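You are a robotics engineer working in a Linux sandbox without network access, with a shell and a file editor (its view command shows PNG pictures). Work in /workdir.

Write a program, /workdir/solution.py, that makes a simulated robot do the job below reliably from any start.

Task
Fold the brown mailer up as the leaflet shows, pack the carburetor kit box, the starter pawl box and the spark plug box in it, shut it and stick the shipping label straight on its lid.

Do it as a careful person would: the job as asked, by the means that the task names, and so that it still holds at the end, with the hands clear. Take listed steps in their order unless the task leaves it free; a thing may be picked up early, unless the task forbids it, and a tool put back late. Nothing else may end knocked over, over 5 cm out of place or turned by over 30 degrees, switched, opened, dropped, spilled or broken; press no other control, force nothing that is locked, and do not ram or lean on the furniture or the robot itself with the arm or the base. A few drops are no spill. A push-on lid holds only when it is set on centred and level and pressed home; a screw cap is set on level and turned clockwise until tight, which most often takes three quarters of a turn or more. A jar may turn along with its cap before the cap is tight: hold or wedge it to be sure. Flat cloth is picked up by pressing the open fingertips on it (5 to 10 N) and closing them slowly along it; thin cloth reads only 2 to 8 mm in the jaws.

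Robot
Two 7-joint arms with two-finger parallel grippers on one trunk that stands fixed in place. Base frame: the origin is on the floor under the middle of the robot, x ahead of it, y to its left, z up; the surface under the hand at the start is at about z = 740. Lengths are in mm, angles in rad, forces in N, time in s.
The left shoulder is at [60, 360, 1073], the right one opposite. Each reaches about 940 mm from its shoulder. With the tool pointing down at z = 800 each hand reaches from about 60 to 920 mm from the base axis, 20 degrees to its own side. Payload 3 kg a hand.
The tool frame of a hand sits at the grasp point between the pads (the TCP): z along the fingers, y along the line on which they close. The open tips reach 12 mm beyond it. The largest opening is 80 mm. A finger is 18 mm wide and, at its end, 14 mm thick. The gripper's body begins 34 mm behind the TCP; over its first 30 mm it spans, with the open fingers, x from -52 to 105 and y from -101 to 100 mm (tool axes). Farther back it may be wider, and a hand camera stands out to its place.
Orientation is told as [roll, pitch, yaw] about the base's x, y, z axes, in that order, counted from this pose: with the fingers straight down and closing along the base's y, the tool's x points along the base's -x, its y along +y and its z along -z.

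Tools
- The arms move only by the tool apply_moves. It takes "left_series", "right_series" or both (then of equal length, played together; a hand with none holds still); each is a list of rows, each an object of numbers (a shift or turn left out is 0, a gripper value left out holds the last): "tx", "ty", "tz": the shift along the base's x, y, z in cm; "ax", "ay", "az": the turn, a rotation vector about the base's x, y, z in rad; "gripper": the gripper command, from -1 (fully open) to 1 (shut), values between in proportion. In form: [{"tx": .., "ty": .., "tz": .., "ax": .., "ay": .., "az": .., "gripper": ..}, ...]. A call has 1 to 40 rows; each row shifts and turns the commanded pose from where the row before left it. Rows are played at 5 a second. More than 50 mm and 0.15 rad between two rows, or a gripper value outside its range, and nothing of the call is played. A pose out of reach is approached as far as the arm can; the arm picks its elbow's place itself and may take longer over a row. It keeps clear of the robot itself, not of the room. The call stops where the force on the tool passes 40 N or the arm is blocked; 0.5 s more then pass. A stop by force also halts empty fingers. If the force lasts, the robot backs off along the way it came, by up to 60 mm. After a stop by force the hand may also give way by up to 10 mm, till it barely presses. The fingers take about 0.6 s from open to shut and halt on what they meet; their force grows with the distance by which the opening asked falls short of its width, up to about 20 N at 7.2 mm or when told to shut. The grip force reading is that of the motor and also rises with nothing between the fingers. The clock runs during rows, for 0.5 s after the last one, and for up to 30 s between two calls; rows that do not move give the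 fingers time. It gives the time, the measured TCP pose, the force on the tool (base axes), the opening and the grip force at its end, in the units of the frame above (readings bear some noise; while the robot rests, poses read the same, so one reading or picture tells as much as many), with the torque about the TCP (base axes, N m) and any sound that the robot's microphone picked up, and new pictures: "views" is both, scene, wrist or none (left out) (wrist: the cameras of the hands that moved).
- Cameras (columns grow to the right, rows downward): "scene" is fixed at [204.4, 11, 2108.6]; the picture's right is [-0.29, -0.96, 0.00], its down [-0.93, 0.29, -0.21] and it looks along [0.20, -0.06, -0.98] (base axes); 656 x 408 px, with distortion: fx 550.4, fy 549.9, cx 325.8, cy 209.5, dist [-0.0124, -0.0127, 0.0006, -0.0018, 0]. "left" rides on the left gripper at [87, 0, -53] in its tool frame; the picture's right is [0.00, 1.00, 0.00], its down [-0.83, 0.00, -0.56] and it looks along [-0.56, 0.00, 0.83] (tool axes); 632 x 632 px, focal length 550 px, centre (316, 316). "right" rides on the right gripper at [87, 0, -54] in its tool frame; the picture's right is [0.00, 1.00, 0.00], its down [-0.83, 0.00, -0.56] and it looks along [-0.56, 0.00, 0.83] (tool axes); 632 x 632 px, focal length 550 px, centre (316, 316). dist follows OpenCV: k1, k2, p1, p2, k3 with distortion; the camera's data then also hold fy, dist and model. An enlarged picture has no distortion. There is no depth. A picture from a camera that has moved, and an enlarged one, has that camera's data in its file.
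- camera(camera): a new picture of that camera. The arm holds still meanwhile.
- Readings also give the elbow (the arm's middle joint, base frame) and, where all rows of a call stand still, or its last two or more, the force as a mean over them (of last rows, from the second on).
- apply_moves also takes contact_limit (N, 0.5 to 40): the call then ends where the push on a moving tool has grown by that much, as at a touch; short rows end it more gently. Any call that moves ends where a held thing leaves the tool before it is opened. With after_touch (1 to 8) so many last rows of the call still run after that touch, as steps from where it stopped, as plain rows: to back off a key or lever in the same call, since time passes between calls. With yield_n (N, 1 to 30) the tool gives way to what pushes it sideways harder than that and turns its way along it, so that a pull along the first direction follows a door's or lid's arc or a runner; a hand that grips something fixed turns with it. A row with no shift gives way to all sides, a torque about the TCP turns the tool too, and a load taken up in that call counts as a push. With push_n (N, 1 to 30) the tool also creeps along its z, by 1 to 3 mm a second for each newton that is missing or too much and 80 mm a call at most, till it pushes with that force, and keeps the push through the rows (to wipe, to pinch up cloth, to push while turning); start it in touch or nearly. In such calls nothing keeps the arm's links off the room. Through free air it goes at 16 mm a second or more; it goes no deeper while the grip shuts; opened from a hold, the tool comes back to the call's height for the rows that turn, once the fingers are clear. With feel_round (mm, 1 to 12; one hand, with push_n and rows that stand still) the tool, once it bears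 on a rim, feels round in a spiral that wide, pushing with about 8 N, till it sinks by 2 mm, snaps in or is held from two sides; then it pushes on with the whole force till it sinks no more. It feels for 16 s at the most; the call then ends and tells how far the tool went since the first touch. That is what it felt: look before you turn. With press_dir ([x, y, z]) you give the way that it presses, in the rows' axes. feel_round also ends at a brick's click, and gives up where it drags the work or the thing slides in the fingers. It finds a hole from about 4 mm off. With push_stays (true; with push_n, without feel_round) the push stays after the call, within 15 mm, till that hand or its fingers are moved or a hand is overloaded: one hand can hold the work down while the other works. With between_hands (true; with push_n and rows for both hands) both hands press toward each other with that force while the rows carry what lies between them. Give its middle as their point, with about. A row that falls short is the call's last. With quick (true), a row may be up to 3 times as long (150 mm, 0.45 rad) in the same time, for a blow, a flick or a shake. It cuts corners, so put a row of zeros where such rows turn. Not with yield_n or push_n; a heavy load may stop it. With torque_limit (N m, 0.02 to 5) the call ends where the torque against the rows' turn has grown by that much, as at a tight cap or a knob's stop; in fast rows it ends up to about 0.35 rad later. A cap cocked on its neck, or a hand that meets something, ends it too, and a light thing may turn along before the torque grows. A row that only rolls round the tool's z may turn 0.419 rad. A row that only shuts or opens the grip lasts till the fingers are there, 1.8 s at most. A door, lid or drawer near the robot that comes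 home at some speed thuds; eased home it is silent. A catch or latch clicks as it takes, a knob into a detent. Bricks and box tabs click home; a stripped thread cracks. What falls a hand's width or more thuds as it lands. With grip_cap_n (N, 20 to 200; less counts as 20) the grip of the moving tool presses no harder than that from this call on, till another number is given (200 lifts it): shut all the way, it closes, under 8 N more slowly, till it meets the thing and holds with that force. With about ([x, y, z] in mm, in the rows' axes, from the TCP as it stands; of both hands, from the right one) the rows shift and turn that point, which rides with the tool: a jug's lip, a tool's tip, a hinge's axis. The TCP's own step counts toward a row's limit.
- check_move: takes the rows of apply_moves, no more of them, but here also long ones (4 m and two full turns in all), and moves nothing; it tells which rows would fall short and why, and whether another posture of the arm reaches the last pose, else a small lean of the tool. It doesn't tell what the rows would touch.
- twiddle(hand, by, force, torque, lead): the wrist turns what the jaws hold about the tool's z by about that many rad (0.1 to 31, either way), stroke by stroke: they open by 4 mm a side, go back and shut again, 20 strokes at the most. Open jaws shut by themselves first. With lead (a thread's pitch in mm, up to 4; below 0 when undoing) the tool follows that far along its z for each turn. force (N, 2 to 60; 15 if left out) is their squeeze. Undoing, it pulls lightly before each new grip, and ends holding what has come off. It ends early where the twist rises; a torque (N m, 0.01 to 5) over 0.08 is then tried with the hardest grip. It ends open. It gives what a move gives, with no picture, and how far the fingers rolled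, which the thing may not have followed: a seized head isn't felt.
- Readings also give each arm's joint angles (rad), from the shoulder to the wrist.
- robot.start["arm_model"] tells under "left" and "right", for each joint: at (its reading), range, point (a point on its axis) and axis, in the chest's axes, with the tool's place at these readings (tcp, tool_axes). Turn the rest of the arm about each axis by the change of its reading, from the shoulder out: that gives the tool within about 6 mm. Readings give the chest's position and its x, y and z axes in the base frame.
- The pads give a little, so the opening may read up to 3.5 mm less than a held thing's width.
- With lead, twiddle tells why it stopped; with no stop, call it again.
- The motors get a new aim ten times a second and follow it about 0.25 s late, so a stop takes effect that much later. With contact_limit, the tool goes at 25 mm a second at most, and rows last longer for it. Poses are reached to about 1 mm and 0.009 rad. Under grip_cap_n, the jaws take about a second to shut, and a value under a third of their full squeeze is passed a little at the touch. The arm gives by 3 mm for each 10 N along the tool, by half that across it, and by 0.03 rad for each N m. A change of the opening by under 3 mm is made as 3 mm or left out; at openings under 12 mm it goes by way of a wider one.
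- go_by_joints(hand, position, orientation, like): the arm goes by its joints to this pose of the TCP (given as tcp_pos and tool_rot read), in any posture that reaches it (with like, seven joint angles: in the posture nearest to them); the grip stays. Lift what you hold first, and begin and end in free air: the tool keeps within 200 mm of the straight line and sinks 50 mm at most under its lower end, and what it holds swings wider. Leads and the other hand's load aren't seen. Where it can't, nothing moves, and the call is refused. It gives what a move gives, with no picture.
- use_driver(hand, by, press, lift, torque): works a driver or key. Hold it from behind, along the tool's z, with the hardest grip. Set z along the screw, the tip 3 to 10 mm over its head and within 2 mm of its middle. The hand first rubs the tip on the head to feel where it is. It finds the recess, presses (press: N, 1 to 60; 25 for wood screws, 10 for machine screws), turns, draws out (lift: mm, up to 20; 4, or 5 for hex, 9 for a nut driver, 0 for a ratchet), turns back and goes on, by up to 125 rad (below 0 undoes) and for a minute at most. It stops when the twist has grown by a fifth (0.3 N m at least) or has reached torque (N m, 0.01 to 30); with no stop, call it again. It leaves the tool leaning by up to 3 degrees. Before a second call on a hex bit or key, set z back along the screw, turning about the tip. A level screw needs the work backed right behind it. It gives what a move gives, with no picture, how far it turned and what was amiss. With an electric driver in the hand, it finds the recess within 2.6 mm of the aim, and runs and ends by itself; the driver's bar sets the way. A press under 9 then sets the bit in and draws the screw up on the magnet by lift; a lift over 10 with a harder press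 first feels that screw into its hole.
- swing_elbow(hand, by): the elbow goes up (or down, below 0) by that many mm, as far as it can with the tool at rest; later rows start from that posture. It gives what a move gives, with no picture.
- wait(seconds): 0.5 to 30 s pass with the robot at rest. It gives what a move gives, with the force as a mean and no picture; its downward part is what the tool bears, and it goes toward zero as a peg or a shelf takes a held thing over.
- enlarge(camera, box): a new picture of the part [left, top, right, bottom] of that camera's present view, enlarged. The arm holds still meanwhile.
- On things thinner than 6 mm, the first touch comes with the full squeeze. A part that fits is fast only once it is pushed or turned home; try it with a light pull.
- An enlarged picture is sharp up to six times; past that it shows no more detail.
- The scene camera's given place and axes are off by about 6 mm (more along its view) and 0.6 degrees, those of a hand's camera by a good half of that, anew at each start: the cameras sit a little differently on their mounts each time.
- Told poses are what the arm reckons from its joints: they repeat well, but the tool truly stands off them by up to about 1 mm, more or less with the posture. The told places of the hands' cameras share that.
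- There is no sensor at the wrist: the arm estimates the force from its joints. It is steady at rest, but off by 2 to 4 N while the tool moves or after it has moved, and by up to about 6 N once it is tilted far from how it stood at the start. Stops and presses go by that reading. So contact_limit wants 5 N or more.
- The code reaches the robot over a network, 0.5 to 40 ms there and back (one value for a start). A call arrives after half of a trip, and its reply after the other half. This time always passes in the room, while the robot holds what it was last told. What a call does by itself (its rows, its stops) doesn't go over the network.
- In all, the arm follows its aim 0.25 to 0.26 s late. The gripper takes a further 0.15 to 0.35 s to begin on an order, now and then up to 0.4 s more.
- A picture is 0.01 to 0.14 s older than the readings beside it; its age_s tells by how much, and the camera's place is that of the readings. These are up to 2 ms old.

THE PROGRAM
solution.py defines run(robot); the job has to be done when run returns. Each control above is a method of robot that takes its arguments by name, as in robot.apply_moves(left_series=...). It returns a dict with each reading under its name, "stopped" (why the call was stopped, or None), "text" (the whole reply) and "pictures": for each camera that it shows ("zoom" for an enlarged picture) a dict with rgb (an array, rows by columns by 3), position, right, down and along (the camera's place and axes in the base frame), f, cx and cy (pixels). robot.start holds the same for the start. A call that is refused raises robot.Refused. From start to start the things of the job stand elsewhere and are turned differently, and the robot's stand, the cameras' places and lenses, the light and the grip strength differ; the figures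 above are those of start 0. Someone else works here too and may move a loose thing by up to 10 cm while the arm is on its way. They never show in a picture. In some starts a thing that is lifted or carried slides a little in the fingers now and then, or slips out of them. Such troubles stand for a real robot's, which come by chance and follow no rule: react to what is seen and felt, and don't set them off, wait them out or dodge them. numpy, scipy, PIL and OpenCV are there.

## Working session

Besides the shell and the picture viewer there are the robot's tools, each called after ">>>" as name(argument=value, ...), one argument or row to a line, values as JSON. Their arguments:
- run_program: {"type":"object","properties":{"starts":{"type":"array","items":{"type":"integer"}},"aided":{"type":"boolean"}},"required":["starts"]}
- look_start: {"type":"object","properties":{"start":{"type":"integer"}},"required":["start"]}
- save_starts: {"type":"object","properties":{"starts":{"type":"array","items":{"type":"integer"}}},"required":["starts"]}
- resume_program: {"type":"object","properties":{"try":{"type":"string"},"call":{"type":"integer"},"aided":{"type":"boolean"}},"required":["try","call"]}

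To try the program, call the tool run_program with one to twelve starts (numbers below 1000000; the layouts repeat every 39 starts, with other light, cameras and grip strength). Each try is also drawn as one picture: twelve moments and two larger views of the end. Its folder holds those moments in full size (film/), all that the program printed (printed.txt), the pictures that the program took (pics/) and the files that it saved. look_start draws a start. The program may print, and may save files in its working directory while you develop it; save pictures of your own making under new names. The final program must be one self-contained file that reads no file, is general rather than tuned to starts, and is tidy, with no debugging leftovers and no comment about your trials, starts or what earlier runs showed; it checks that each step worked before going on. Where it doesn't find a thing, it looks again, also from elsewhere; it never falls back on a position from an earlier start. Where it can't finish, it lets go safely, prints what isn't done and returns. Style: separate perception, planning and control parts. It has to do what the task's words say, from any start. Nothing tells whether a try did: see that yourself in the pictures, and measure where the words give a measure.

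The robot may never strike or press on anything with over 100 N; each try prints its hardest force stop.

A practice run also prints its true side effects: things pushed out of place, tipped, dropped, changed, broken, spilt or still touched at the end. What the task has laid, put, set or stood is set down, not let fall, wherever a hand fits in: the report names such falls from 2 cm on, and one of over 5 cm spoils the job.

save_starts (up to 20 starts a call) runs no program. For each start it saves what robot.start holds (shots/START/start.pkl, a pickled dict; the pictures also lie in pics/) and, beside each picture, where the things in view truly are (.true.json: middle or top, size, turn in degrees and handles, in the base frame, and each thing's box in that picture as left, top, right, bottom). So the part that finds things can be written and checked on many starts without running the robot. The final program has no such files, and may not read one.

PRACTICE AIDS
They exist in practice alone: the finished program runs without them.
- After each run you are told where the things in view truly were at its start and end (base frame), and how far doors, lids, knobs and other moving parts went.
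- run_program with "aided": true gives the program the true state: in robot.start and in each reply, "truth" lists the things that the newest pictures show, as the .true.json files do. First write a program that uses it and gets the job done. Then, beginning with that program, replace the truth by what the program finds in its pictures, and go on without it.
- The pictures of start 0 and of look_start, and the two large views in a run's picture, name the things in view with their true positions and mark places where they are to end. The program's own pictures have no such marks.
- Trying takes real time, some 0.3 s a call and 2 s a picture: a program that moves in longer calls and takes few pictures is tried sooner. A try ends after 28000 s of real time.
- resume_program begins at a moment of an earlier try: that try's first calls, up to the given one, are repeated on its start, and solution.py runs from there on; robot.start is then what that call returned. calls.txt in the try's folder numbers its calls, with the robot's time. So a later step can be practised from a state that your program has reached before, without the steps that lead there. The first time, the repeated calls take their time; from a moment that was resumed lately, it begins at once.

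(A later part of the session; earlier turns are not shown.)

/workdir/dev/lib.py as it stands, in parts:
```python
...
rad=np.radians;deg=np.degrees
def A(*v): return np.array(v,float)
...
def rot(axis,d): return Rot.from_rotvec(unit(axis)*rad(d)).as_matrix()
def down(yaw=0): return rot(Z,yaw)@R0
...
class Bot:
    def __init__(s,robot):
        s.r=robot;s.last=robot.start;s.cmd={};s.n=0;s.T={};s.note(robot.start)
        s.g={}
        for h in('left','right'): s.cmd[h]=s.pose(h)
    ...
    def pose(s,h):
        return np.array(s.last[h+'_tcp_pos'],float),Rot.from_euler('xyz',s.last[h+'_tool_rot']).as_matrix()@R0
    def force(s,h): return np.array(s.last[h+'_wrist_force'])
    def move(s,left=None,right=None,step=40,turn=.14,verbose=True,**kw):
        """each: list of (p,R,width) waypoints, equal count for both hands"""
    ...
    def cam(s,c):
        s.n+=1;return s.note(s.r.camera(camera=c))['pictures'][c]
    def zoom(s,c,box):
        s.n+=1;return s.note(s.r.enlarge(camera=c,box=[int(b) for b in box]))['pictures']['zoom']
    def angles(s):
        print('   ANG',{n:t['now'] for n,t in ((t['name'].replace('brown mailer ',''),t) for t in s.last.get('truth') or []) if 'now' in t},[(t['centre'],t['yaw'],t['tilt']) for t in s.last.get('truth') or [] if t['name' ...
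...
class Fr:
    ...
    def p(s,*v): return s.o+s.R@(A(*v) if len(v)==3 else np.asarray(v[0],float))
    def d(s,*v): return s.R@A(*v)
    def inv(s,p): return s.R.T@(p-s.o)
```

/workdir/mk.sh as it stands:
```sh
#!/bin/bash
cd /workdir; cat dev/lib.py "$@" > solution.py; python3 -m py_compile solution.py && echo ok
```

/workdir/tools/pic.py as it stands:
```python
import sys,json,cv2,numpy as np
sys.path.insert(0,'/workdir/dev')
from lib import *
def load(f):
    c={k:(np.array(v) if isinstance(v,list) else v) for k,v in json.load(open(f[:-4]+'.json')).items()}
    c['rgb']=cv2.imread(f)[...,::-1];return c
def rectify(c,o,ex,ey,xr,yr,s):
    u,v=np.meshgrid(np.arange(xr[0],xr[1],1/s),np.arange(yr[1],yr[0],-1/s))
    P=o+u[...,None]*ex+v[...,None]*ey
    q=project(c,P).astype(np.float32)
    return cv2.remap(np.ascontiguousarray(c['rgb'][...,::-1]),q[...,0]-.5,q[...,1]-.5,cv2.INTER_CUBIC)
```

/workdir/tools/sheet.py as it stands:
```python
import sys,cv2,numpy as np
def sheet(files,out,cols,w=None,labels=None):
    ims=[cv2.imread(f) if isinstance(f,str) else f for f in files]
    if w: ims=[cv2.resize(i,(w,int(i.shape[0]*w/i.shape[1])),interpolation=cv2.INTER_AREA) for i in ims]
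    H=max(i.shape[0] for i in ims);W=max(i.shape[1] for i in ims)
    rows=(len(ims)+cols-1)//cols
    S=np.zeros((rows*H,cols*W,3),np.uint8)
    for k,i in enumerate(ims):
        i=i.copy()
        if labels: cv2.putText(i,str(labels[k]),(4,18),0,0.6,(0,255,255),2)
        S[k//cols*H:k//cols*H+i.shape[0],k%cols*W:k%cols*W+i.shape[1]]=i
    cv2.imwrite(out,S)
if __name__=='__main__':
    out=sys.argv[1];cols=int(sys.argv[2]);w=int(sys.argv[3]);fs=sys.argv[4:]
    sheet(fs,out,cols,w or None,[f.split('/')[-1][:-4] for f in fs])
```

>>> run_program(
  starts=[24],
)

```text
start 24: the program ran to its end; ended at 12 s after 8 calls; force stops 0; side effects: none; picture: runs/006_start24/film.png
truly, at the start (base frame, mm): brown mailer middle [501.0, -9.0, 741.0], turned -89.0 degrees; carburetor kit box middle [618.0, 336.0, 748.0], turned 94.0 degrees; brown mailer inside top [505.0, -9.0, 743.0], turned -89.0 degrees; starter pawl box middle [731.0, 319.0, 748.0], turned 43.0 degrees; spark plug box middle [448.0, 355.0, 751.0], turned -173.0 degrees; shipping label middle [490.0, -388.0, 815.0], turned -67.0 degrees; brown mailer right outer wall middle [504.0, -140.0, 741.0], turned to 0.0 degrees (shut 90.0, open 0.0); brown mailer right back ear middle [596.0, -130.0, 741.0], turned to 0.0 degrees (shut 90.0, open 0.0); brown mailer right wall top middle [505.0, -176.0, 741.0], turned to 0.0 degrees (shut 90.0, open 0.0); brown mailer left inner wall middle [496.0, 193.0, 741.0], turned to 0.0 degrees (shut 90.0, open 0.0); brown mailer right inner wall middle [505.0, -211.0, 741.0], turned to 0.0 degrees (shut 90.0, open 0.0); brown mailer back wall middle [595.0, -7.0, 741.0], turned to -0.0 degrees (shut 90.0, open 0.0); brown mailer left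 wall top middle [497.0, 158.0, 741.0], turned to 0.0 degrees (shut 90.0, open 0.0); brown mailer right lid wing middle [691.0, -116.0, 741.0], turned to 0.0 degrees (shut 90.0, open 0.0); brown mailer front wall middle [407.0, -11.0, 741.0], turned to 0.0 degrees (shut 90.0, open 0.0); brown mailer left outer wall middle [498.0, 122.0, 741.0], turned to 0.0 degrees (shut 90.0, open 0.0)
truly, at the end (base frame, mm): brown mailer middle [501.0, -9.0, 741.0], turned -89.0 degrees; carburetor kit box middle [618.0, 336.0, 748.0], turned 94.0 degrees; brown mailer inside top [505.0, -9.0, 743.0], turned -89.0 degrees; starter pawl box middle [731.0, 319.0, 748.0], turned 43.0 degrees; spark plug box middle [448.0, 355.0, 751.0], turned -173.0 degrees; shipping label middle [490.0, -388.0, 815.0], turned -67.0 degrees; brown mailer right outer wall middle [504.0, -140.0, 741.0], turned to 0.0 degrees (shut 90.0, open 0.0); brown mailer right wall top middle [505.0, -176.0, 741.0], turned to 0.0 degrees (shut 90.0, open 0.0); brown mailer right back ear middle [596.0, -130.0, 741.0], turned to 0.0 degrees (shut 90.0, open 0.0); brown mailer right inner wall middle [505.0, -211.0, 741.0], turned to 0.0 degrees (shut 90.0, open 0.0); brown mailer right front ear middle [411.0, -134.0, 741.0], turned to -0.0 degrees (shut 90.0, open 0.0); brown mailer left inner wall middle [496.0, 193.0, 741.0], turned to 0.0 degrees (shut 90.0, open 0.0); brown mailer back wall middle [595.0, -7.0, 741.0], turned to -0.0 degrees (shut 90.0, open 0.0); brown mailer left wall top middle [497.0, 158.0, 741.0], turned to 0.0 degrees (shut 90.0, open 0.0); brown mailer front wall middle [407.0, -11.0, 741.0], turned to 0.0 degrees (shut 90.0, open 0.0); brown mailer left outer wall middle [498.0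, 122.0, 741.0], turned to 0.0 degrees (shut 90.0, open 0.0)
truly, parts that move: brown mailer right outer wall turns from 90 (shut) to 0 (open) degrees: 0 at the start, 0 to 0 on the way, 0 at the end; brown mailer right back ear turns from 90 (shut) to 0 (open) degrees: 0 at the start, 0 to 0 on the way, 0 at the end; brown mailer right wall top turns from 90 (shut) to 0 (open) degrees: 0 at the start, 0 to 0 on the way, 0 at the end; brown mailer left inner wall turns from 90 (shut) to 0 (open) degrees: 0 at the start, 0 to 0 on the way, 0 at the end; brown mailer right inner wall turns from 90 (shut) to 0 (open) degrees: 0 at the start, 0 to 0 on the way, 0 at the end; brown mailer back wall turns from 90 (shut) to 0 (open) degrees: -0 at the start, -0 to -0 on the way, -0 at the end; brown mailer left wall top turns from 90 (shut) to 0 (open) degrees: 0 at the start, 0 to 0 on the way, 0 at the end; brown mailer right lid wing turns from 90 (shut) to 0 (open) degrees: 0 at the start, 0 to 0 on the way, 0 at the end
#1 t=5.5 L p=[522.3 240.1 931.7] e=[0. 0. 0.] F=[ 2.7 -2.8 -1.3] w=79.9 R p=[ 520.1 -120.4  899.6] e=[0. 0. 0.] F=[-0.2  0.7 -0.2] w=19.7 STOP stopped in row 18 (left hand): the arm was blocked (hand on something outside); the commanded pose is now the measured one the left wrist leant on something, up to 43 N hardest press of base, trunk or arm so far: 43 N stops so far: 1
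5.27 times; it has an f, cx and cy of its own
#4 t=8.5 R p=[ 520.4 -120.9  899.6] e=[ 0.3 -0.5  0. ] F=[0.2 0.3 0.6] w=19.7  hardest press of base, trunk or arm so far: 43 N stops so far: 1
5.27 times; it has an f, cx and cy of its own
#7 t=11.5 R p=[ 520.1 -120.2  899.4] e=[ 0.   0.2 -0.2] F=[0.8 0.2 0.2] w=19.7  hardest press of base, trunk or arm so far: 43 N stops so far: 1
2.11 times; it has an f, cx and cy of its own
```

```bash
cd /workdir; ls runs/006_start24/pics/*.png; grep -E "right_t" runs/006_start24/printed.txt; python3 - <<'E'
import sys,glob;sys.path.insert(0,'tools')
from pic import *
from sheet import sheet
fs=sorted(glob.glob('runs/006_start24/pics/*zoom.png'))
o=A(520.2,-120.5,899.6)
ims=[]
for f,s,xr,yr in ((fs[0],3,(-120,120),(-30,190)),(fs[2],3,(-120,120),(-30,190)),(fs[1],10,(-36,36),(-16,50)),(fs[3],10,(-36,36),(-16,50))):
    im=rectify(load(f),o,X,Z,xr,yr,s)
    st=20 if s==3 else 5
    for u in range(-120,121,st):
        for v in range(-20,191,st):
            x,y=int((u-xr[0])*s),int((yr[1]-v)*s);cv2.drawMarker(im,(x,y),(255,0,0),0,5)
            if u==(-120 if s==3 else -35): cv2.putText(im,str(v),(x,y),0,.4,(0,0,255))
            if v==(-20 if s==3 else -15): cv2.putText(im,str(u),(x-10,y),0,.4,(0,0,255))
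    ims.append(im)
sheet(ims,'v/a.png',2)
E
```

```text
runs/006_start24/pics/000_left.png
runs/006_start24/pics/000_right.png
runs/006_start24/pics/000_scene.png
runs/006_start24/pics/003_zoom.png
runs/006_start24/pics/004_zoom.png
runs/006_start24/pics/006_zoom.png
runs/006_start24/pics/007_zoom.png
runs/006_start24/pics/010_zoom.png
```

View /workdir/v/a.png

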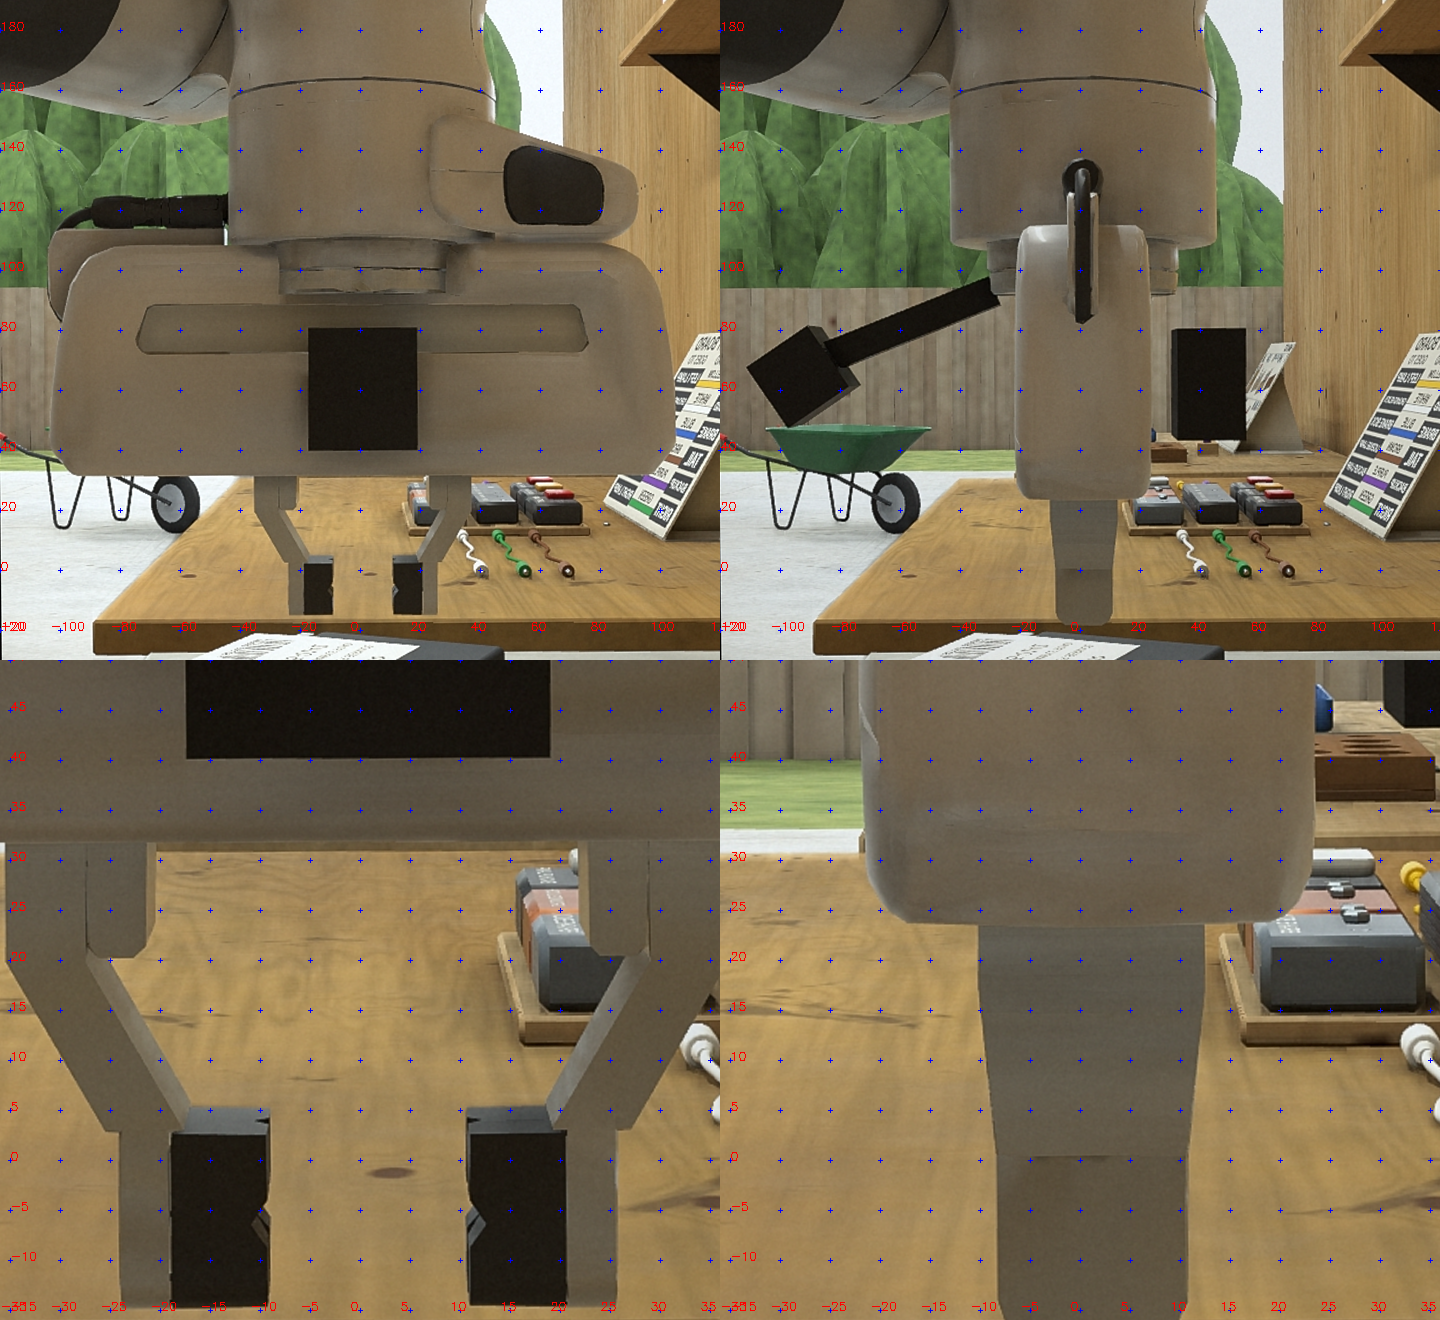

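```bash
cd /workdir; cat > dev/e2.py <<'E'
def run(robot):
    b=Bot(robot);m=b.T['brown mailer'];F=Fr(m['centre'],m['yaw'])
    Rr=rot(F.d(0,1,0),30)@down(F.yaw+180)   # leaning to the right, camera on the right
    Rl=down(F.yaw)     # x along -u : camera on the left
    print(Rr[:,2],Rr[:,0],Rl[:,0])
    b.move(right=(F.p(40,0,100),Rr,0),left=(F.p(-250,0,100),Rl,0))
    b.move(right=(F.p(40,0,25),Rr,0),left=(F.p(-250,0,20),Rl,0))
    for z in (20,19,18,17,16,15): b.move(right=(F.p(40,0,z),None))
    for z in (14,13,12,11,10,12.7): b.move(left=(F.p(-250,0,z),None))
    for u in (-244,-243,-242,-241,-240): b.move(left=(F.p(u,0,12.7),None))
    for z in (3,6,10,15,20):
        r=131;u=-240+ (r-np.sqrt(r*r-z*z))*1.5
        b.move(left=(F.p(u,0,12.7+z),None));b.cam('right');b.angles()
E
./mk.sh dev/e2.py
```

```text
ok
```

>>> run_program(
  starts=[24],
  aided=true,
)

```text
start 24: the program ran to its end; ended at 21 s after 29 calls; force stops 0; side effects: po box is still touched; picture: runs/007_start24/film.png
truly, at the start (base frame, mm): brown mailer middle [501.0, -9.0, 741.0], turned -89.0 degrees; carburetor kit box middle [618.0, 336.0, 748.0], turned 94.0 degrees; brown mailer inside top [505.0, -9.0, 743.0], turned -89.0 degrees; starter pawl box middle [731.0, 319.0, 748.0], turned 43.0 degrees; spark plug box middle [448.0, 355.0, 751.0], turned -173.0 degrees; shipping label middle [490.0, -388.0, 815.0], turned -67.0 degrees; brown mailer right outer wall middle [504.0, -140.0, 741.0], turned to 0.0 degrees (shut 90.0, open 0.0); brown mailer right back ear middle [596.0, -130.0, 741.0], turned to 0.0 degrees (shut 90.0, open 0.0); brown mailer right wall top middle [505.0, -176.0, 741.0], turned to 0.0 degrees (shut 90.0, open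 0.0); brown mailer left inner wall middle [496.0, 193.0, 741.0], turned to 0.0 degrees (shut 90.0, open 0.0); brown mailer right inner wall middle [505.0, -211.0, 741.0], turned to 0.0 degrees (shut 90.0, open 0.0); brown mailer back wall middle [595.0, -7.0, 741.0], turned to -0.0 degrees (shut 90.0, open 0.0); brown mailer left wall top middle [497.0, 158.0, 741.0], turned to 0.0 degrees (shut 90.0, open 0.0); brown mailer right lid wing middle [691.0, -116.0, 741.0], turned to 0.0 degrees (shut 90.0, open 0.0); brown mailer front wall middle [407.0, -11.0, 741.0], turned to 0.0 degrees (shut 90.0, open 0.0); brown mailer left outer wall middle [498.0, 122.0, 741.0], turned to 0.0 degrees (shut 90.0, open 0.0)
truly, at the end (base frame, mm): brown mailer middle [501.0, -11.0, 741.0], turned -89.0 degrees; carburetor kit box middle [618.0, 336.0, 748.0], turned 94.0 degrees; brown mailer inside top [505.0, -11.0, 743.0], turned -89.0 degrees; starter pawl box middle [731.0, 319.0, 748.0], turned 43.0 degrees; spark plug box middle [448.0, 355.0, 751.0], turned -173.0 degrees; shipping label middle [490.0, -388.0, 815.0], turned -67.0 degrees; brown mailer left inner wall middle [497.0, 191.0, 743.0], turned to 0.8 degrees (shut 90.0, open 0.0); brown mailer left wall top middle [498.0, 156.0, 742.0], turned to 1.0 degrees (shut 90.0, open 0.0); brown mailer right outer wall middle [504.0, -142.0, 742.0], turned to 0.0 degrees (shut 90.0, open 0.0); brown mailer front wall middle [408.0, -13.0, 742.0], turned to 0.0 degrees (shut 90.0, open 0.0); brown mailer back wall middle [595.0, -9.0, 741.0], turned to -0.0 degrees (shut 90.0, open 0.0); brown mailer left outer wall middle [498.0, 120.0, 742.0], turned to 0.5 degrees (shut 90.0, open 0.0); brown mailer right back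 ear middle [597.0, -131.0, 742.0], turned to 0.0 degrees (shut 90.0, open 0.0); brown mailer left back ear middle [591.0, 114.0, 742.0], turned to 0.0 degrees (shut 90.0, open 0.0); brown mailer left front ear middle [406.0, 109.0, 742.0], turned to 0.0 degrees (shut 90.0, open 0.0); brown mailer lid middle [688.0, -7.0, 741.0], turned to -0.0 degrees (shut 90.0, open 0.0)
truly, parts that move: brown mailer right outer wall turns from 90 (shut) to 0 (open) degrees: 0 at the start, 0 to 0 on the way, 0 at the end; brown mailer right back ear turns from 90 (shut) to 0 (open) degrees: 0 at the start, 0 to 0 on the way, 0 at the end; brown mailer right wall top turns from 90 (shut) to 0 (open) degrees: 0 at the start, 0 to 0 on the way, -0 at the end; brown mailer left inner wall turns from 90 (shut) to 0 (open) degrees: 0 at the start, 0 to 0.8 on the way, 0.8 at the end; brown mailer right inner wall turns from 90 (shut) to 0 (open) degrees: 0 at the start, 0 to 0 on the way, 0 at the end; brown mailer back wall turns from 90 (shut) to 0 (open) degrees: -0 at the start, -0 to -0 on the way, -0 at the end; brown mailer left wall top turns from 90 (shut) to 0 (open) degrees: 0 at the start, 0 to 1 on the way, 1 at the end; brown mailer right lid wing turns from 90 (shut) to 0 (open) degrees: 0 at the start, 0 to 0 on the way, 0 at the end
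0.8 -0.4  0. ] F=[ 1.1 -0.3  1.8] w=0.0 
#10 t=10.1 L p=[497.5 240.8 753. ] e=[ 0.9 -0.2  0. ] F=[ 1.3 -0.2  1.9] w=0.0 
#11 t=10.8 L p=[497.2 240.9 752.4] e=[ 0.6 -0.1  0.4] F=[2.  0.2 1.7] w=0.0 
#12 t=11.5 L p=[497.2 240.9 752.3] e=[ 0.6 -0.1  1.3] F=[1.5 0.2 4.2] w=0.0 
#13 t=12.3 L p=[497.2 240.9 752.3] e=[ 0.6 -0.1  2.3] F=[0.9 0.4 7. ] w=0.0 
#14 t=13.0 L p=[496.9 241.  752.4] e=[ 0.3  0.  -0.3] F=[2.1 0.1 1.7] w=0.0 
#15 t=13.8 L p=[497.2 234.5 752.2] e=[ 0.5 -0.5 -0.5] F=[ 2.5  1.  -0.4] w=0.0 
#16 t=14.5 L p=[496.9 233.4 752.3] e=[ 0.1 -0.6 -0.4] F=[ 2.4  1.  -0.1] w=0.0 
#17 t=15.2 L p=[497.  233.2 752.4] e=[ 0.2  0.2 -0.3] F=[ 2.9  3.5 -0.3] w=0.0 
#18 t=15.9 L p=[496.6 232.9 752.4] e=[-0.2  0.9 -0.3] F=[ 2.3  5.1 -0.4] w=0.0 
#19 t=16.7 L p=[497.8 232.3 752.4] e=[ 1.   1.3 -0.3] F=[2.2 6.5 0.2] w=0.0 
#20 t=17.4 L p=[497.4 231.4 754.7] e=[ 0.6  0.5 -1. ] F=[2.2 5.1 0.3] w=0.0 
   ANG {'left inner wall': 0.0, 'left wall top': 0.0, 'right outer wall': 0.0, 'front wall': 0.0, 'back wall': -0.0, 'left outer wall': 0.9, 'left back ear': 0.0, 'left front ear': 0.0, 'lid': 0.0, 'right lid wing': 0.0} [([501.0, -11.0, 741.0], -89.0, 0)]
#22 t=18.2 L p=[497.1 231.3 758.6] e=[ 0.3  0.5 -0.1] F=[ 2.8  4.8 -0.2] w=0.0 
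   ANG {'left inner wall': 0.3, 'left wall top': 0.5, 'right outer wall': 0.0, 'front wall': 0.0, 'back wall': -0.0, 'left outer wall': 2.1, 'left back ear': 0.0, 'left front ear': 0.0, 'lid': 0.0, 'right lid wing': 0.0} [([501.0, -11.0, 741.0], -89.0, 0)]
#24 t=19.0 L p=[496.7 228.9 762.5] e=[-0.1 -1.5 -0.2] F=[1.7 1.  0.8] w=0.0 
   ANG {'left inner wall': 0.8, 'left wall top': 1.0, 'right outer wall': 0.0, 'front wall': 0.0, 'back wall': -0.0, 'left outer wall': 0.5, 'left back ear': 0.0, 'left front ear': 0.0, 'lid': 0.0, 'right lid wing': 0.0} [([501.0, -11.0, 741.0], -89.0, 0)]
#26 t=19.7 L p=[497.4 228.3 766.7] e=[ 0.6 -1.4 -1. ] F=[1.2 2.  1. ] w=0.0 
   ANG {'left inner wall': 0.8, 'left wall top': 1.0, 'right outer wall': 0.0, 'front wall': 0.0, 'back wall': -0.0, 'left outer wall': 0.5, 'left back ear': 0.0, 'left front ear': 0.0, 'lid': 0.0, 'right lid wing': 0.0} [([501.0, -11.0, 741.0], -89.0, 0)]
#28 t=20.5 L p=[497.2 228.5 772.3] e=[ 0.3 -0.2 -0.4] F=[1.2 1.  0.9] w=0.0 
   ANG {'left inner wall': 0.8, 'left wall top': 1.0, 'right outer wall': 0.0, 'front wall': 0.0, 'back wall': -0.0, 'left outer wall': 0.5, 'left back ear': 0.0, 'left front ear': 0.0, 'lid': -0.0, 'right lid wing': 0.0} [([501.0, -11.0, 741.0], -89.0, 0)]
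```

```bash
cd /workdir; head -12 runs/007_start24/printed.txt
```

```text
[-0.   0.5 -0.9] [ 0.  -0.9 -0.5] [-0.  1.  0.]
#1 t=3.1 L p=[497.4 239.9 839.9] e=[ 0.8 -1.1 -0.1] F=[-0.1  0.   0.3] w=0.0 R p=[501.6 -49.1 840.5] e=[-0.1 -0.1  0.5] F=[ 0.2 -0.9  0.3] w=0.0 
#2 t=4.2 L p=[496.9 240.6 759.4] e=[ 0.3 -0.4 -0.6] F=[ 1.7 -0.7  1.1] w=0.0 R p=[501.6 -49.4 764.1] e=[-0.1 -0.4 -0.9] F=[-0.5 -1.4 -0.8] w=0.0 
#3 t=4.9 R p=[501.5 -49.5 760.2] e=[-0.2 -0.5  0.2] F=[-0.4 -1.6 -0.9] w=0.0 
#4 t=5.7 R p=[501.5 -49.4 759.1] e=[-0.2 -0.4  0.1] F=[ 0.1 -1.9 -1.3] w=0.0 
#5 t=6.4 R p=[501.4 -49.4 758.3] e=[-0.3 -0.4  0.3] F=[ 0.2 -1.8 -0.9] w=0.0 
#6 t=7.1 R p=[501.5 -49.4 758. ] e=[-0.2 -0.4  1. ] F=[ 0.  -1.6  1.2] w=0.0 
#7 t=7.9 R p=[501.5 -49.4 757.9] e=[-0.2 -0.4  1.9] F=[-0.9 -1.7  4.5] w=0.0 
#8 t=8.6 R p=[501.5 -49.4 757.9] e=[-0.2 -0.4  2.9] F=[-1.6 -2.   7.5] w=0.0 
#9 t=9.3 L p=[497.4 240.6 754. ] e=[ 0.8 -0.4  0. ] F=[ 1.1 -0.3  1.8] w=0.0 
#10 t=10.1 L p=[497.5 240.8 753. ] e=[ 0.9 -0.2  0. ] F=[ 1.3 -0.2  1.9] w=0.0 
#11 t=10.8 L p=[497.2 240.9 752.4] e=[ 0.6 -0.1  0.4] F=[2.  0.2 1.7] w=0.0 
```

View /workdir/runs/007_start24/film.png

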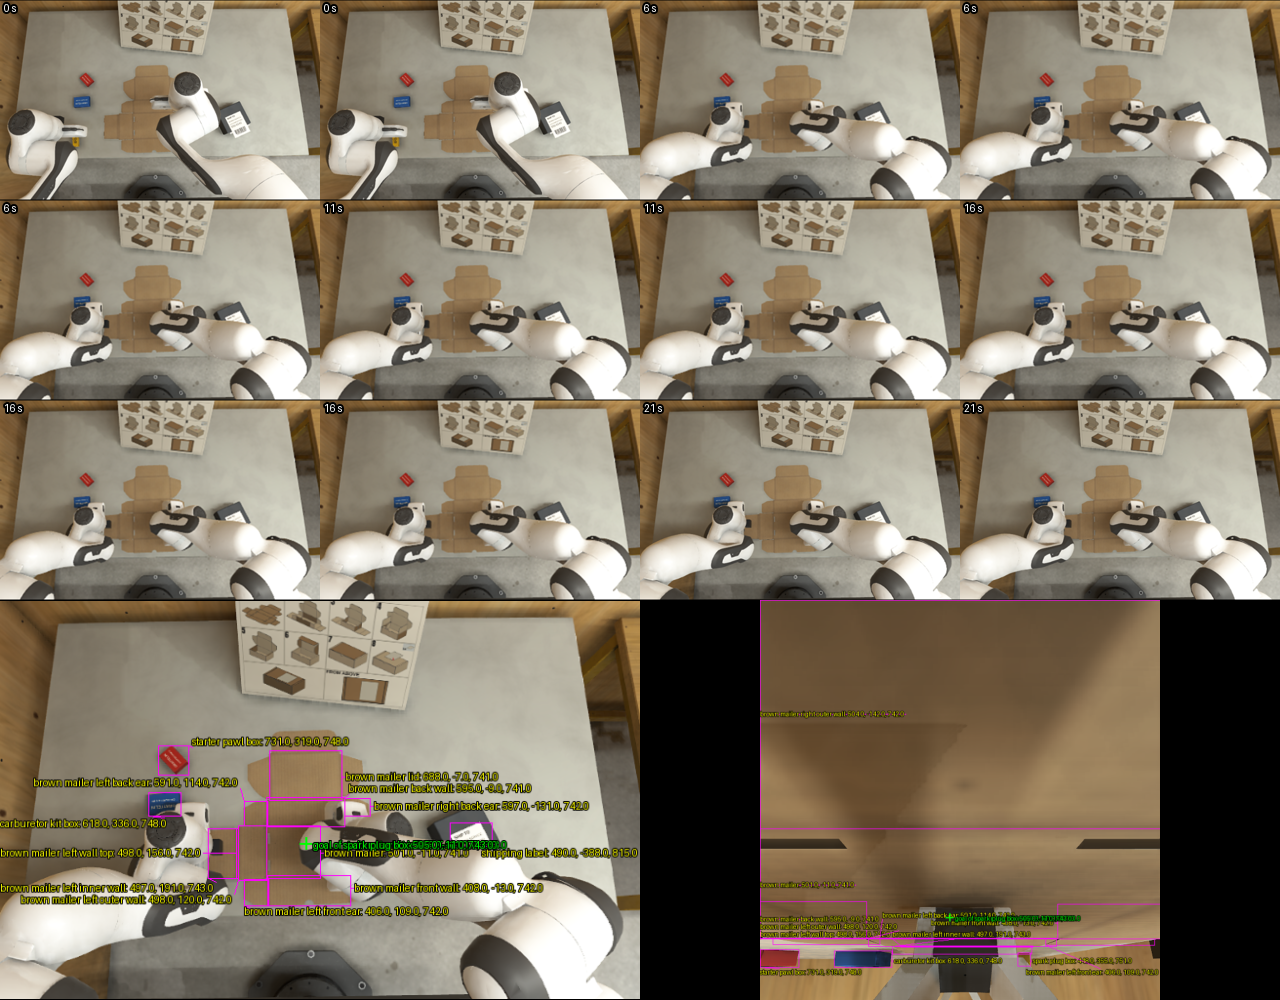

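```bash
cd /workdir; cat > dev/e2.py <<'E'
def run(robot):
    b=Bot(robot);m=b.T['brown mailer'];F=Fr(m['centre'],m['yaw'])
    Rr=rot(F.d(0,1,0),30)@down(F.yaw+180)
    Rl=down(F.yaw)
    b.move(right=(F.p(40,0,100),Rr,0),left=(F.p(-250,0,100),Rl,0))
    b.move(right=(F.p(40,0,25),Rr,0),left=(F.p(-250,0,20),Rl,0))
    b.move(right=(F.p(40,0,10),None),left=(F.p(-250,0,12.2),Rl,0),step=5)
    b.move(left=(F.p(-239.5,0,12.2),None),step=3)
    pre=4
    r=234.5-99-pre
    def wp(a): return (F.p(-(99+r*np.cos(rad(a))+9),0,12.2+r*np.sin(rad(a))),None)
    for a0,a1 in((0,3),(3,8),(8,15),(15,25)):
        b.move(left=[wp(a) for a in np.linspace(a0,a1,5)[1:]]);b.cam('right');b.angles()
E
./mk.sh dev/e2.py
```

```text
ok
```

>>> run_program(
  starts=[24],
  aided=true,
)

```text
start 24: the program ran to its end; ended at 12 s after 12 calls; force stops 0; side effects: po box is still touched; picture: runs/008_start24/film.png
truly, at the start (base frame, mm): brown mailer middle [501.0, -9.0, 741.0], turned -89.0 degrees; carburetor kit box middle [618.0, 336.0, 748.0], turned 94.0 degrees; brown mailer inside top [505.0, -9.0, 743.0], turned -89.0 degrees; starter pawl box middle [731.0, 319.0, 748.0], turned 43.0 degrees; spark plug box middle [448.0, 355.0, 751.0], turned -173.0 degrees; shipping label middle [490.0, -388.0, 815.0], turned -67.0 degrees; brown mailer right outer wall middle [504.0, -140.0, 741.0], turned to 0.0 degrees (shut 90.0, open 0.0); brown mailer right back ear middle [596.0, -130.0, 741.0], turned to 0.0 degrees (shut 90.0, open 0.0); brown mailer right wall top middle [505.0, -176.0, 741.0], turned to 0.0 degrees (shut 90.0, open 0.0); brown mailer left inner wall middle [496.0, 193.0, 741.0], turned to 0.0 degrees (shut 90.0, open 0.0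); brown mailer right inner wall middle [505.0, -211.0, 741.0], turned to 0.0 degrees (shut 90.0, open 0.0); brown mailer back wall middle [595.0, -7.0, 741.0], turned to -0.0 degrees (shut 90.0, open 0.0); brown mailer left wall top middle [497.0, 158.0, 741.0], turned to 0.0 degrees (shut 90.0, open 0.0); brown mailer right lid wing middle [691.0, -116.0, 741.0], turned to 0.0 degrees (shut 90.0, open 0.0); brown mailer front wall middle [407.0, -11.0, 741.0], turned to 0.0 degrees (shut 90.0, open 0.0); brown mailer left outer wall middle [498.0, 122.0, 741.0], turned to 0.0 degrees (shut 90.0, open 0.0)
truly, at the end (base frame, mm): brown mailer middle [501.0, -9.0, 741.0], turned -89.0 degrees; carburetor kit box middle [618.0, 336.0, 748.0], turned 94.0 degrees; brown mailer inside top [505.0, -9.0, 743.0], turned -89.0 degrees; starter pawl box middle [731.0, 319.0, 748.0], turned 43.0 degrees; spark plug box middle [448.0, 355.0, 751.0], turned -173.0 degrees; shipping label middle [490.0, -388.0, 815.0], turned -67.0 degrees; brown mailer left inner wall middle [497.0, 193.0, 743.0], turned to 1.2 degrees (shut 90.0, open 0.0); brown mailer left wall top middle [497.0, 157.0, 742.0], turned to 1.1 degrees (shut 90.0, open 0.0); brown mailer right outer wall middle [504.0, -140.0, 742.0], turned to 0.0 degrees (shut 90.0, open 0.0); brown mailer front wall middle [407.0, -11.0, 742.0], turned to 0.0 degrees (shut 90.0, open 0.0); brown mailer back wall middle [595.0, -7.0, 741.0], turned to 0.0 degrees (shut 90.0, open 0.0); brown mailer left outer wall middle [498.0, 122.0, 742.0], turned to 0.1 degrees (shut 90.0, open 0.0); brown mailer right front ear middle [411.0, -134.0, 742.0], turned to 0.0 degrees (shut 90.0, open 0.0); brown mailer right back ear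 middle [596.0, -130.0, 742.0], turned to 0.0 degrees (shut 90.0, open 0.0); brown mailer left back ear middle [591.0, 115.0, 742.0], turned to 0.0 degrees (shut 90.0, open 0.0); brown mailer left front ear middle [406.0, 111.0, 742.0], turned to 0.0 degrees (shut 90.0, open 0.0)
truly, parts that move: brown mailer right outer wall turns from 90 (shut) to 0 (open) degrees: 0 at the start, 0 to 0 on the way, 0 at the end; brown mailer right back ear turns from 90 (shut) to 0 (open) degrees: 0 at the start, 0 to 0 on the way, 0 at the end; brown mailer right wall top turns from 90 (shut) to 0 (open) degrees: 0 at the start, 0 to 0 on the way, -0 at the end; brown mailer left inner wall turns from 90 (shut) to 0 (open) degrees: 0 at the start, 0 to 1.2 on the way, 1.2 at the end; brown mailer right inner wall turns from 90 (shut) to 0 (open) degrees: 0 at the start, 0 to 0 on the way, 0 at the end; brown mailer back wall turns from 90 (shut) to 0 (open) degrees: -0 at the start, -0 to -0 on the way, 0 at the end; brown mailer left wall top turns from 90 (shut) to 0 (open) degrees: 0 at the start, 0 to 1.1 on the way, 1.1 at the end; brown mailer right lid wing turns from 90 (shut) to 0 (open) degrees: 0 at the start, 0 to 0 on the way, 0 at the end
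#1 t=3.0 L p=[497.1 239.9 839.9] e=[ 0.5 -1.1 -0.1] F=[-0.1 -0.2  0.6] w=0.0 R p=[501.4 -48.5 841.3] e=[-0.3  0.5  1.3] F=[ 0.  -0.9  0.2] w=0.0 
#2 t=4.0 L p=[497.2 240.4 759.3] e=[ 0.6 -0.6 -0.7] F=[ 2.5 -0.3  0.4] w=0.0 R p=[501.1 -49.9 764.8] e=[-0.6 -0.9 -0.2] F=[ 0.  -1.2 -0.3] w=0.0 
#3 t=5.2 L p=[497.  240.4 752.5] e=[ 0.4 -0.6  0.3] F=[ 1.1 -2.5  1.6] w=0.0 R p=[502.2 -49.5 757.7] e=[ 0.5 -0.5  7.7] F=[-4.1 -2.1 20.3] w=0.0 
#4 t=6.5 L p=[496.7 232.8 752.7] e=[-0.1  2.3  0.5] F=[0.8 7.3 3.8] w=0.0 
#5 t=7.9 L p=[496.9 233.  758.2] e=[ 0.1  2.7 -0.9] F=[2.  6.5 1.1] w=0.0 
   ANG {'left inner wall': 0.2, 'left wall top': 0.5, 'right outer wall': 0.0, 'front wall': 0.0, 'back wall': 0.0, 'left outer wall': 2.1, 'left back ear': 0.0, 'left front ear': 0.0, 'lid': -0.0, 'right lid wing': 0.0} [([501.0, -9.0, 741.0], -89.0, 0)]
#7 t=9.2 L p=[496.7 228.8 771. ] e=[-0.1 -0.4  0.5] F=[0.9 0.1 0.7] w=0.0 
   ANG {'left inner wall': 1.2, 'left wall top': 1.1, 'right outer wall': 0.0, 'front wall': 0.0, 'back wall': -0.0, 'left outer wall': 0.1, 'left back ear': 0.0, 'left front ear': 0.0, 'lid': 0.0, 'right lid wing': 0.0} [([501.0, -9.0, 741.0], -89.0, 0)]
#9 t=10.6 L p=[497.4 225.  786.4] e=[ 0.5 -1.   0.2] F=[ 1.4  0.  -0.1] w=0.0 
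   ANG {'left inner wall': 1.2, 'left wall top': 1.1, 'right outer wall': 0.0, 'front wall': 0.0, 'back wall': -0.0, 'left outer wall': 0.1, 'left back ear': 0.0, 'left front ear': 0.0, 'lid': 0.0, 'right lid wing': 0.0} [([501.0, -9.0, 741.0], -89.0, 0)]
#11 t=12.0 L p=[497.3 217.7 808. ] e=[ 0.3 -0.4  0.2] F=[0.4 0.4 0.4] w=0.0 
   ANG {'left inner wall': 1.2, 'left wall top': 1.1, 'right outer wall': 0.0, 'front wall': 0.0, 'back wall': 0.0, 'left outer wall': 0.1, 'left back ear': 0.0, 'left front ear': 0.0, 'lid': 0.0, 'right lid wing': 0.0} [([501.0, -9.0, 741.0], -89.0, 0)]
```

```bash
cd /workdir; cat > dev/e2.py <<'E'
def edge(b):
    a=np.cumsum([rad(b.T[n]['now']) for n in('left outer wall','left wall top','left inner wall')])
    return np.sin(a)@A(65,6.5,64)
def run(robot):
    b=Bot(robot);m=b.T['brown mailer'];F=Fr(m['centre'],m['yaw'])
    Rr=rot(F.d(0,1,0),30)@down(F.yaw+180)
    Rl=down(F.yaw)
    b.move(right=(F.p(40,0,100),Rr,0),left=(F.p(-250,0,100),Rl,0),verbose=0)
    b.move(right=(F.p(40,0,25),Rr,0),left=(F.p(-250,0,20),Rl,0),verbose=0)
    b.move(right=(F.p(40,0,9),None),left=(F.p(-250,0,12.2),Rl,0),step=5,verbose=0)
    def rep(z):
        b.cam('right');print(z,'tip',round(b.pose('left')[0][2]-752.3,1),'u',round(F.inv(b.pose('left')[0])[0],1),'edge',round(edge(b),1),[b.T[n]['now'] for n in('left outer wall','left wall top','left inner wall')],b.force('left'),b.force('right'))
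    b.move(left=(F.p(-239.5,0,12.2),None),step=3,verbose=0)
    for z in range(0,13,1):
        b.move(left=(F.p(-239.5+z*z/270,0,12.2+z),None),verbose=0);rep(z)
    b.move(left=(F.p(-250,0,60),None),verbose=0)
    Rl=rot(F.d(0,1,0),-4)@down(F.yaw+90)
    tip=Rl@A(0,40,12.3)
    b.move(left=(F.p(-240,0,60)-tip,Rl,80),verbose=0)
    b.move(left=(F.p(-240,0,10)-tip,Rl,80),verbose=0)
    b.move(left=(F.p(-240,0,1)-tip,Rl,80),step=3)
    b.move(left=(F.p(-230,0,1)-tip,Rl,80),step=3)
    for z in range(0,24,2):
        b.move(left=(F.p(-230+z*z/270,0,1+z)-tip,None),verbose=0);rep(z)
E
./mk.sh dev/e2.py
```

```text
ok
```

>>> run_program(
  starts=[24],
  aided=true,
)

```text
start 24: the program crashed; ended at 7 s after 6 calls; force stops 0; side effects: po box is still touched; po box left inner is still touched; picture: runs/009_start24/film.png
truly, at the start (base frame, mm): brown mailer middle [501.0, -9.0, 741.0], turned -89.0 degrees; carburetor kit box middle [618.0, 336.0, 748.0], turned 94.0 degrees; brown mailer inside top [505.0, -9.0, 743.0], turned -89.0 degrees; starter pawl box middle [731.0, 319.0, 748.0], turned 43.0 degrees; spark plug box middle [448.0, 355.0, 751.0], turned -173.0 degrees; shipping label middle [490.0, -388.0, 815.0], turned -67.0 degrees; brown mailer right outer wall middle [504.0, -140.0, 741.0], turned to 0.0 degrees (shut 90.0, open 0.0); brown mailer right back ear middle [596.0, -130.0, 741.0], turned to 0.0 degrees (shut 90.0, open 0.0); brown mailer right wall top middle [505.0, -176.0, 741.0], turned to 0.0 degrees (shut 90.0, open 0.0); brown mailer left inner wall middle [496.0, 193.0, 741.0], turned to 0.0 degrees (shut 90.0, open 0.0); brown mailer right inner wall middle [505.0, -211.0, 741.0], turned to 0.0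 degrees (shut 90.0, open 0.0); brown mailer back wall middle [595.0, -7.0, 741.0], turned to -0.0 degrees (shut 90.0, open 0.0); brown mailer left wall top middle [497.0, 158.0, 741.0], turned to 0.0 degrees (shut 90.0, open 0.0); brown mailer right lid wing middle [691.0, -116.0, 741.0], turned to 0.0 degrees (shut 90.0, open 0.0); brown mailer front wall middle [407.0, -11.0, 741.0], turned to 0.0 degrees (shut 90.0, open 0.0); brown mailer left outer wall middle [498.0, 122.0, 741.0], turned to 0.0 degrees (shut 90.0, open 0.0)
truly, at the end (base frame, mm): brown mailer middle [501.0, -9.0, 741.0], turned -89.0 degrees; carburetor kit box middle [618.0, 336.0, 748.0], turned 94.0 degrees; brown mailer inside top [505.0, -9.0, 743.0], turned -89.0 degrees; starter pawl box middle [731.0, 319.0, 748.0], turned 43.0 degrees; spark plug box middle [448.0, 355.0, 751.0], turned -173.0 degrees; shipping label middle [490.0, -388.0, 815.0], turned -67.0 degrees; brown mailer left inner wall middle [497.0, 193.0, 741.0], turned to -0.0 degrees (shut 90.0, open 0.0); brown mailer left wall top middle [497.0, 158.0, 741.0], turned to -0.0 degrees (shut 90.0, open 0.0); brown mailer right outer wall middle [504.0, -140.0, 741.0], turned to 0.0 degrees (shut 90.0, open 0.0); brown mailer front wall middle [407.0, -11.0, 742.0], turned to 0.0 degrees (shut 90.0, open 0.0); brown mailer back wall middle [595.0, -7.0, 741.0], turned to 0.0 degrees (shut 90.0, open 0.0); brown mailer left outer wall middle [498.0, 122.0, 741.0], turned to 0.0 degrees (shut 90.0, open 0.0); brown mailer right back ear middle [596.0, -130.0, 742.0], turned to 0.0 degrees (shut 90.0, open 0.0); brown mailer left back ear middle [591.0, 115.0, 742.0], turned to 0.0 degrees (shut 90.0, open 0.0); brown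 mailer left front ear middle [406.0, 111.0, 742.0], turned to 0.0 degrees (shut 90.0, open 0.0); brown mailer lid middle [687.0, -5.0, 741.0], turned to 0.0 degrees (shut 90.0, open 0.0)
truly, parts that move: brown mailer right outer wall turns from 90 (shut) to 0 (open) degrees: 0 at the start, 0 to 0 on the way, 0 at the end; brown mailer right back ear turns from 90 (shut) to 0 (open) degrees: 0 at the start, 0 to 0 on the way, 0 at the end; brown mailer right wall top turns from 90 (shut) to 0 (open) degrees: 0 at the start, 0 to 0 on the way, -0 at the end; brown mailer left inner wall turns from 90 (shut) to 0 (open) degrees: 0 at the start, 0 to 0 on the way, -0 at the end; brown mailer right inner wall turns from 90 (shut) to 0 (open) degrees: 0 at the start, 0 to 0 on the way, 0 at the end; brown mailer back wall turns from 90 (shut) to 0 (open) degrees: -0 at the start, -0 to -0 on the way, 0 at the end; brown mailer left wall top turns from 90 (shut) to 0 (open) degrees: 0 at the start, 0 to 0 on the way, -0 at the end; brown mailer right lid wing turns from 90 (shut) to 0 (open) degrees: 0 at the start, 0 to 0 on the way, 0 at the end
Traceback (most recent call last):
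  File "solution.py", line 90, in run
    b.move(left=(F.p(-239.5+z*z/270,0,12.2+z),None),verbose=0);rep(z)
                                                               ~~~^^^
  File "solution.py", line 87, in rep
    b.cam('right');print(z,'tip',round(b.pose('left')[0][2]-752.3,1),'u',round(F.inv(b.pose('left')[0])[0],1),'edge',round(edge(b),1),[b.T[n]['now'] for n in('left outer wall','left wall top','left inner wall')],b.force('left'),b.force('right'))
                                       ~~~~~~^^^^^^^^
  File "solution.py", line 23, in pose
    return np.array(s.last[h+'_tcp_pos'],float),Rot.from_euler('xyz',s.last[h+'_tool_rot']).as_matrix()@R0
                    ~~~~~~^^^^^^^^^^^^^^
KeyError: 'left_tcp_pos'
```

```bash
cd /workdir; sed -i 's/        s.last=r$/        s.last={**s.last,**r}/' dev/lib.py; ./mk.sh dev/e2.py
```

```text
ok
```

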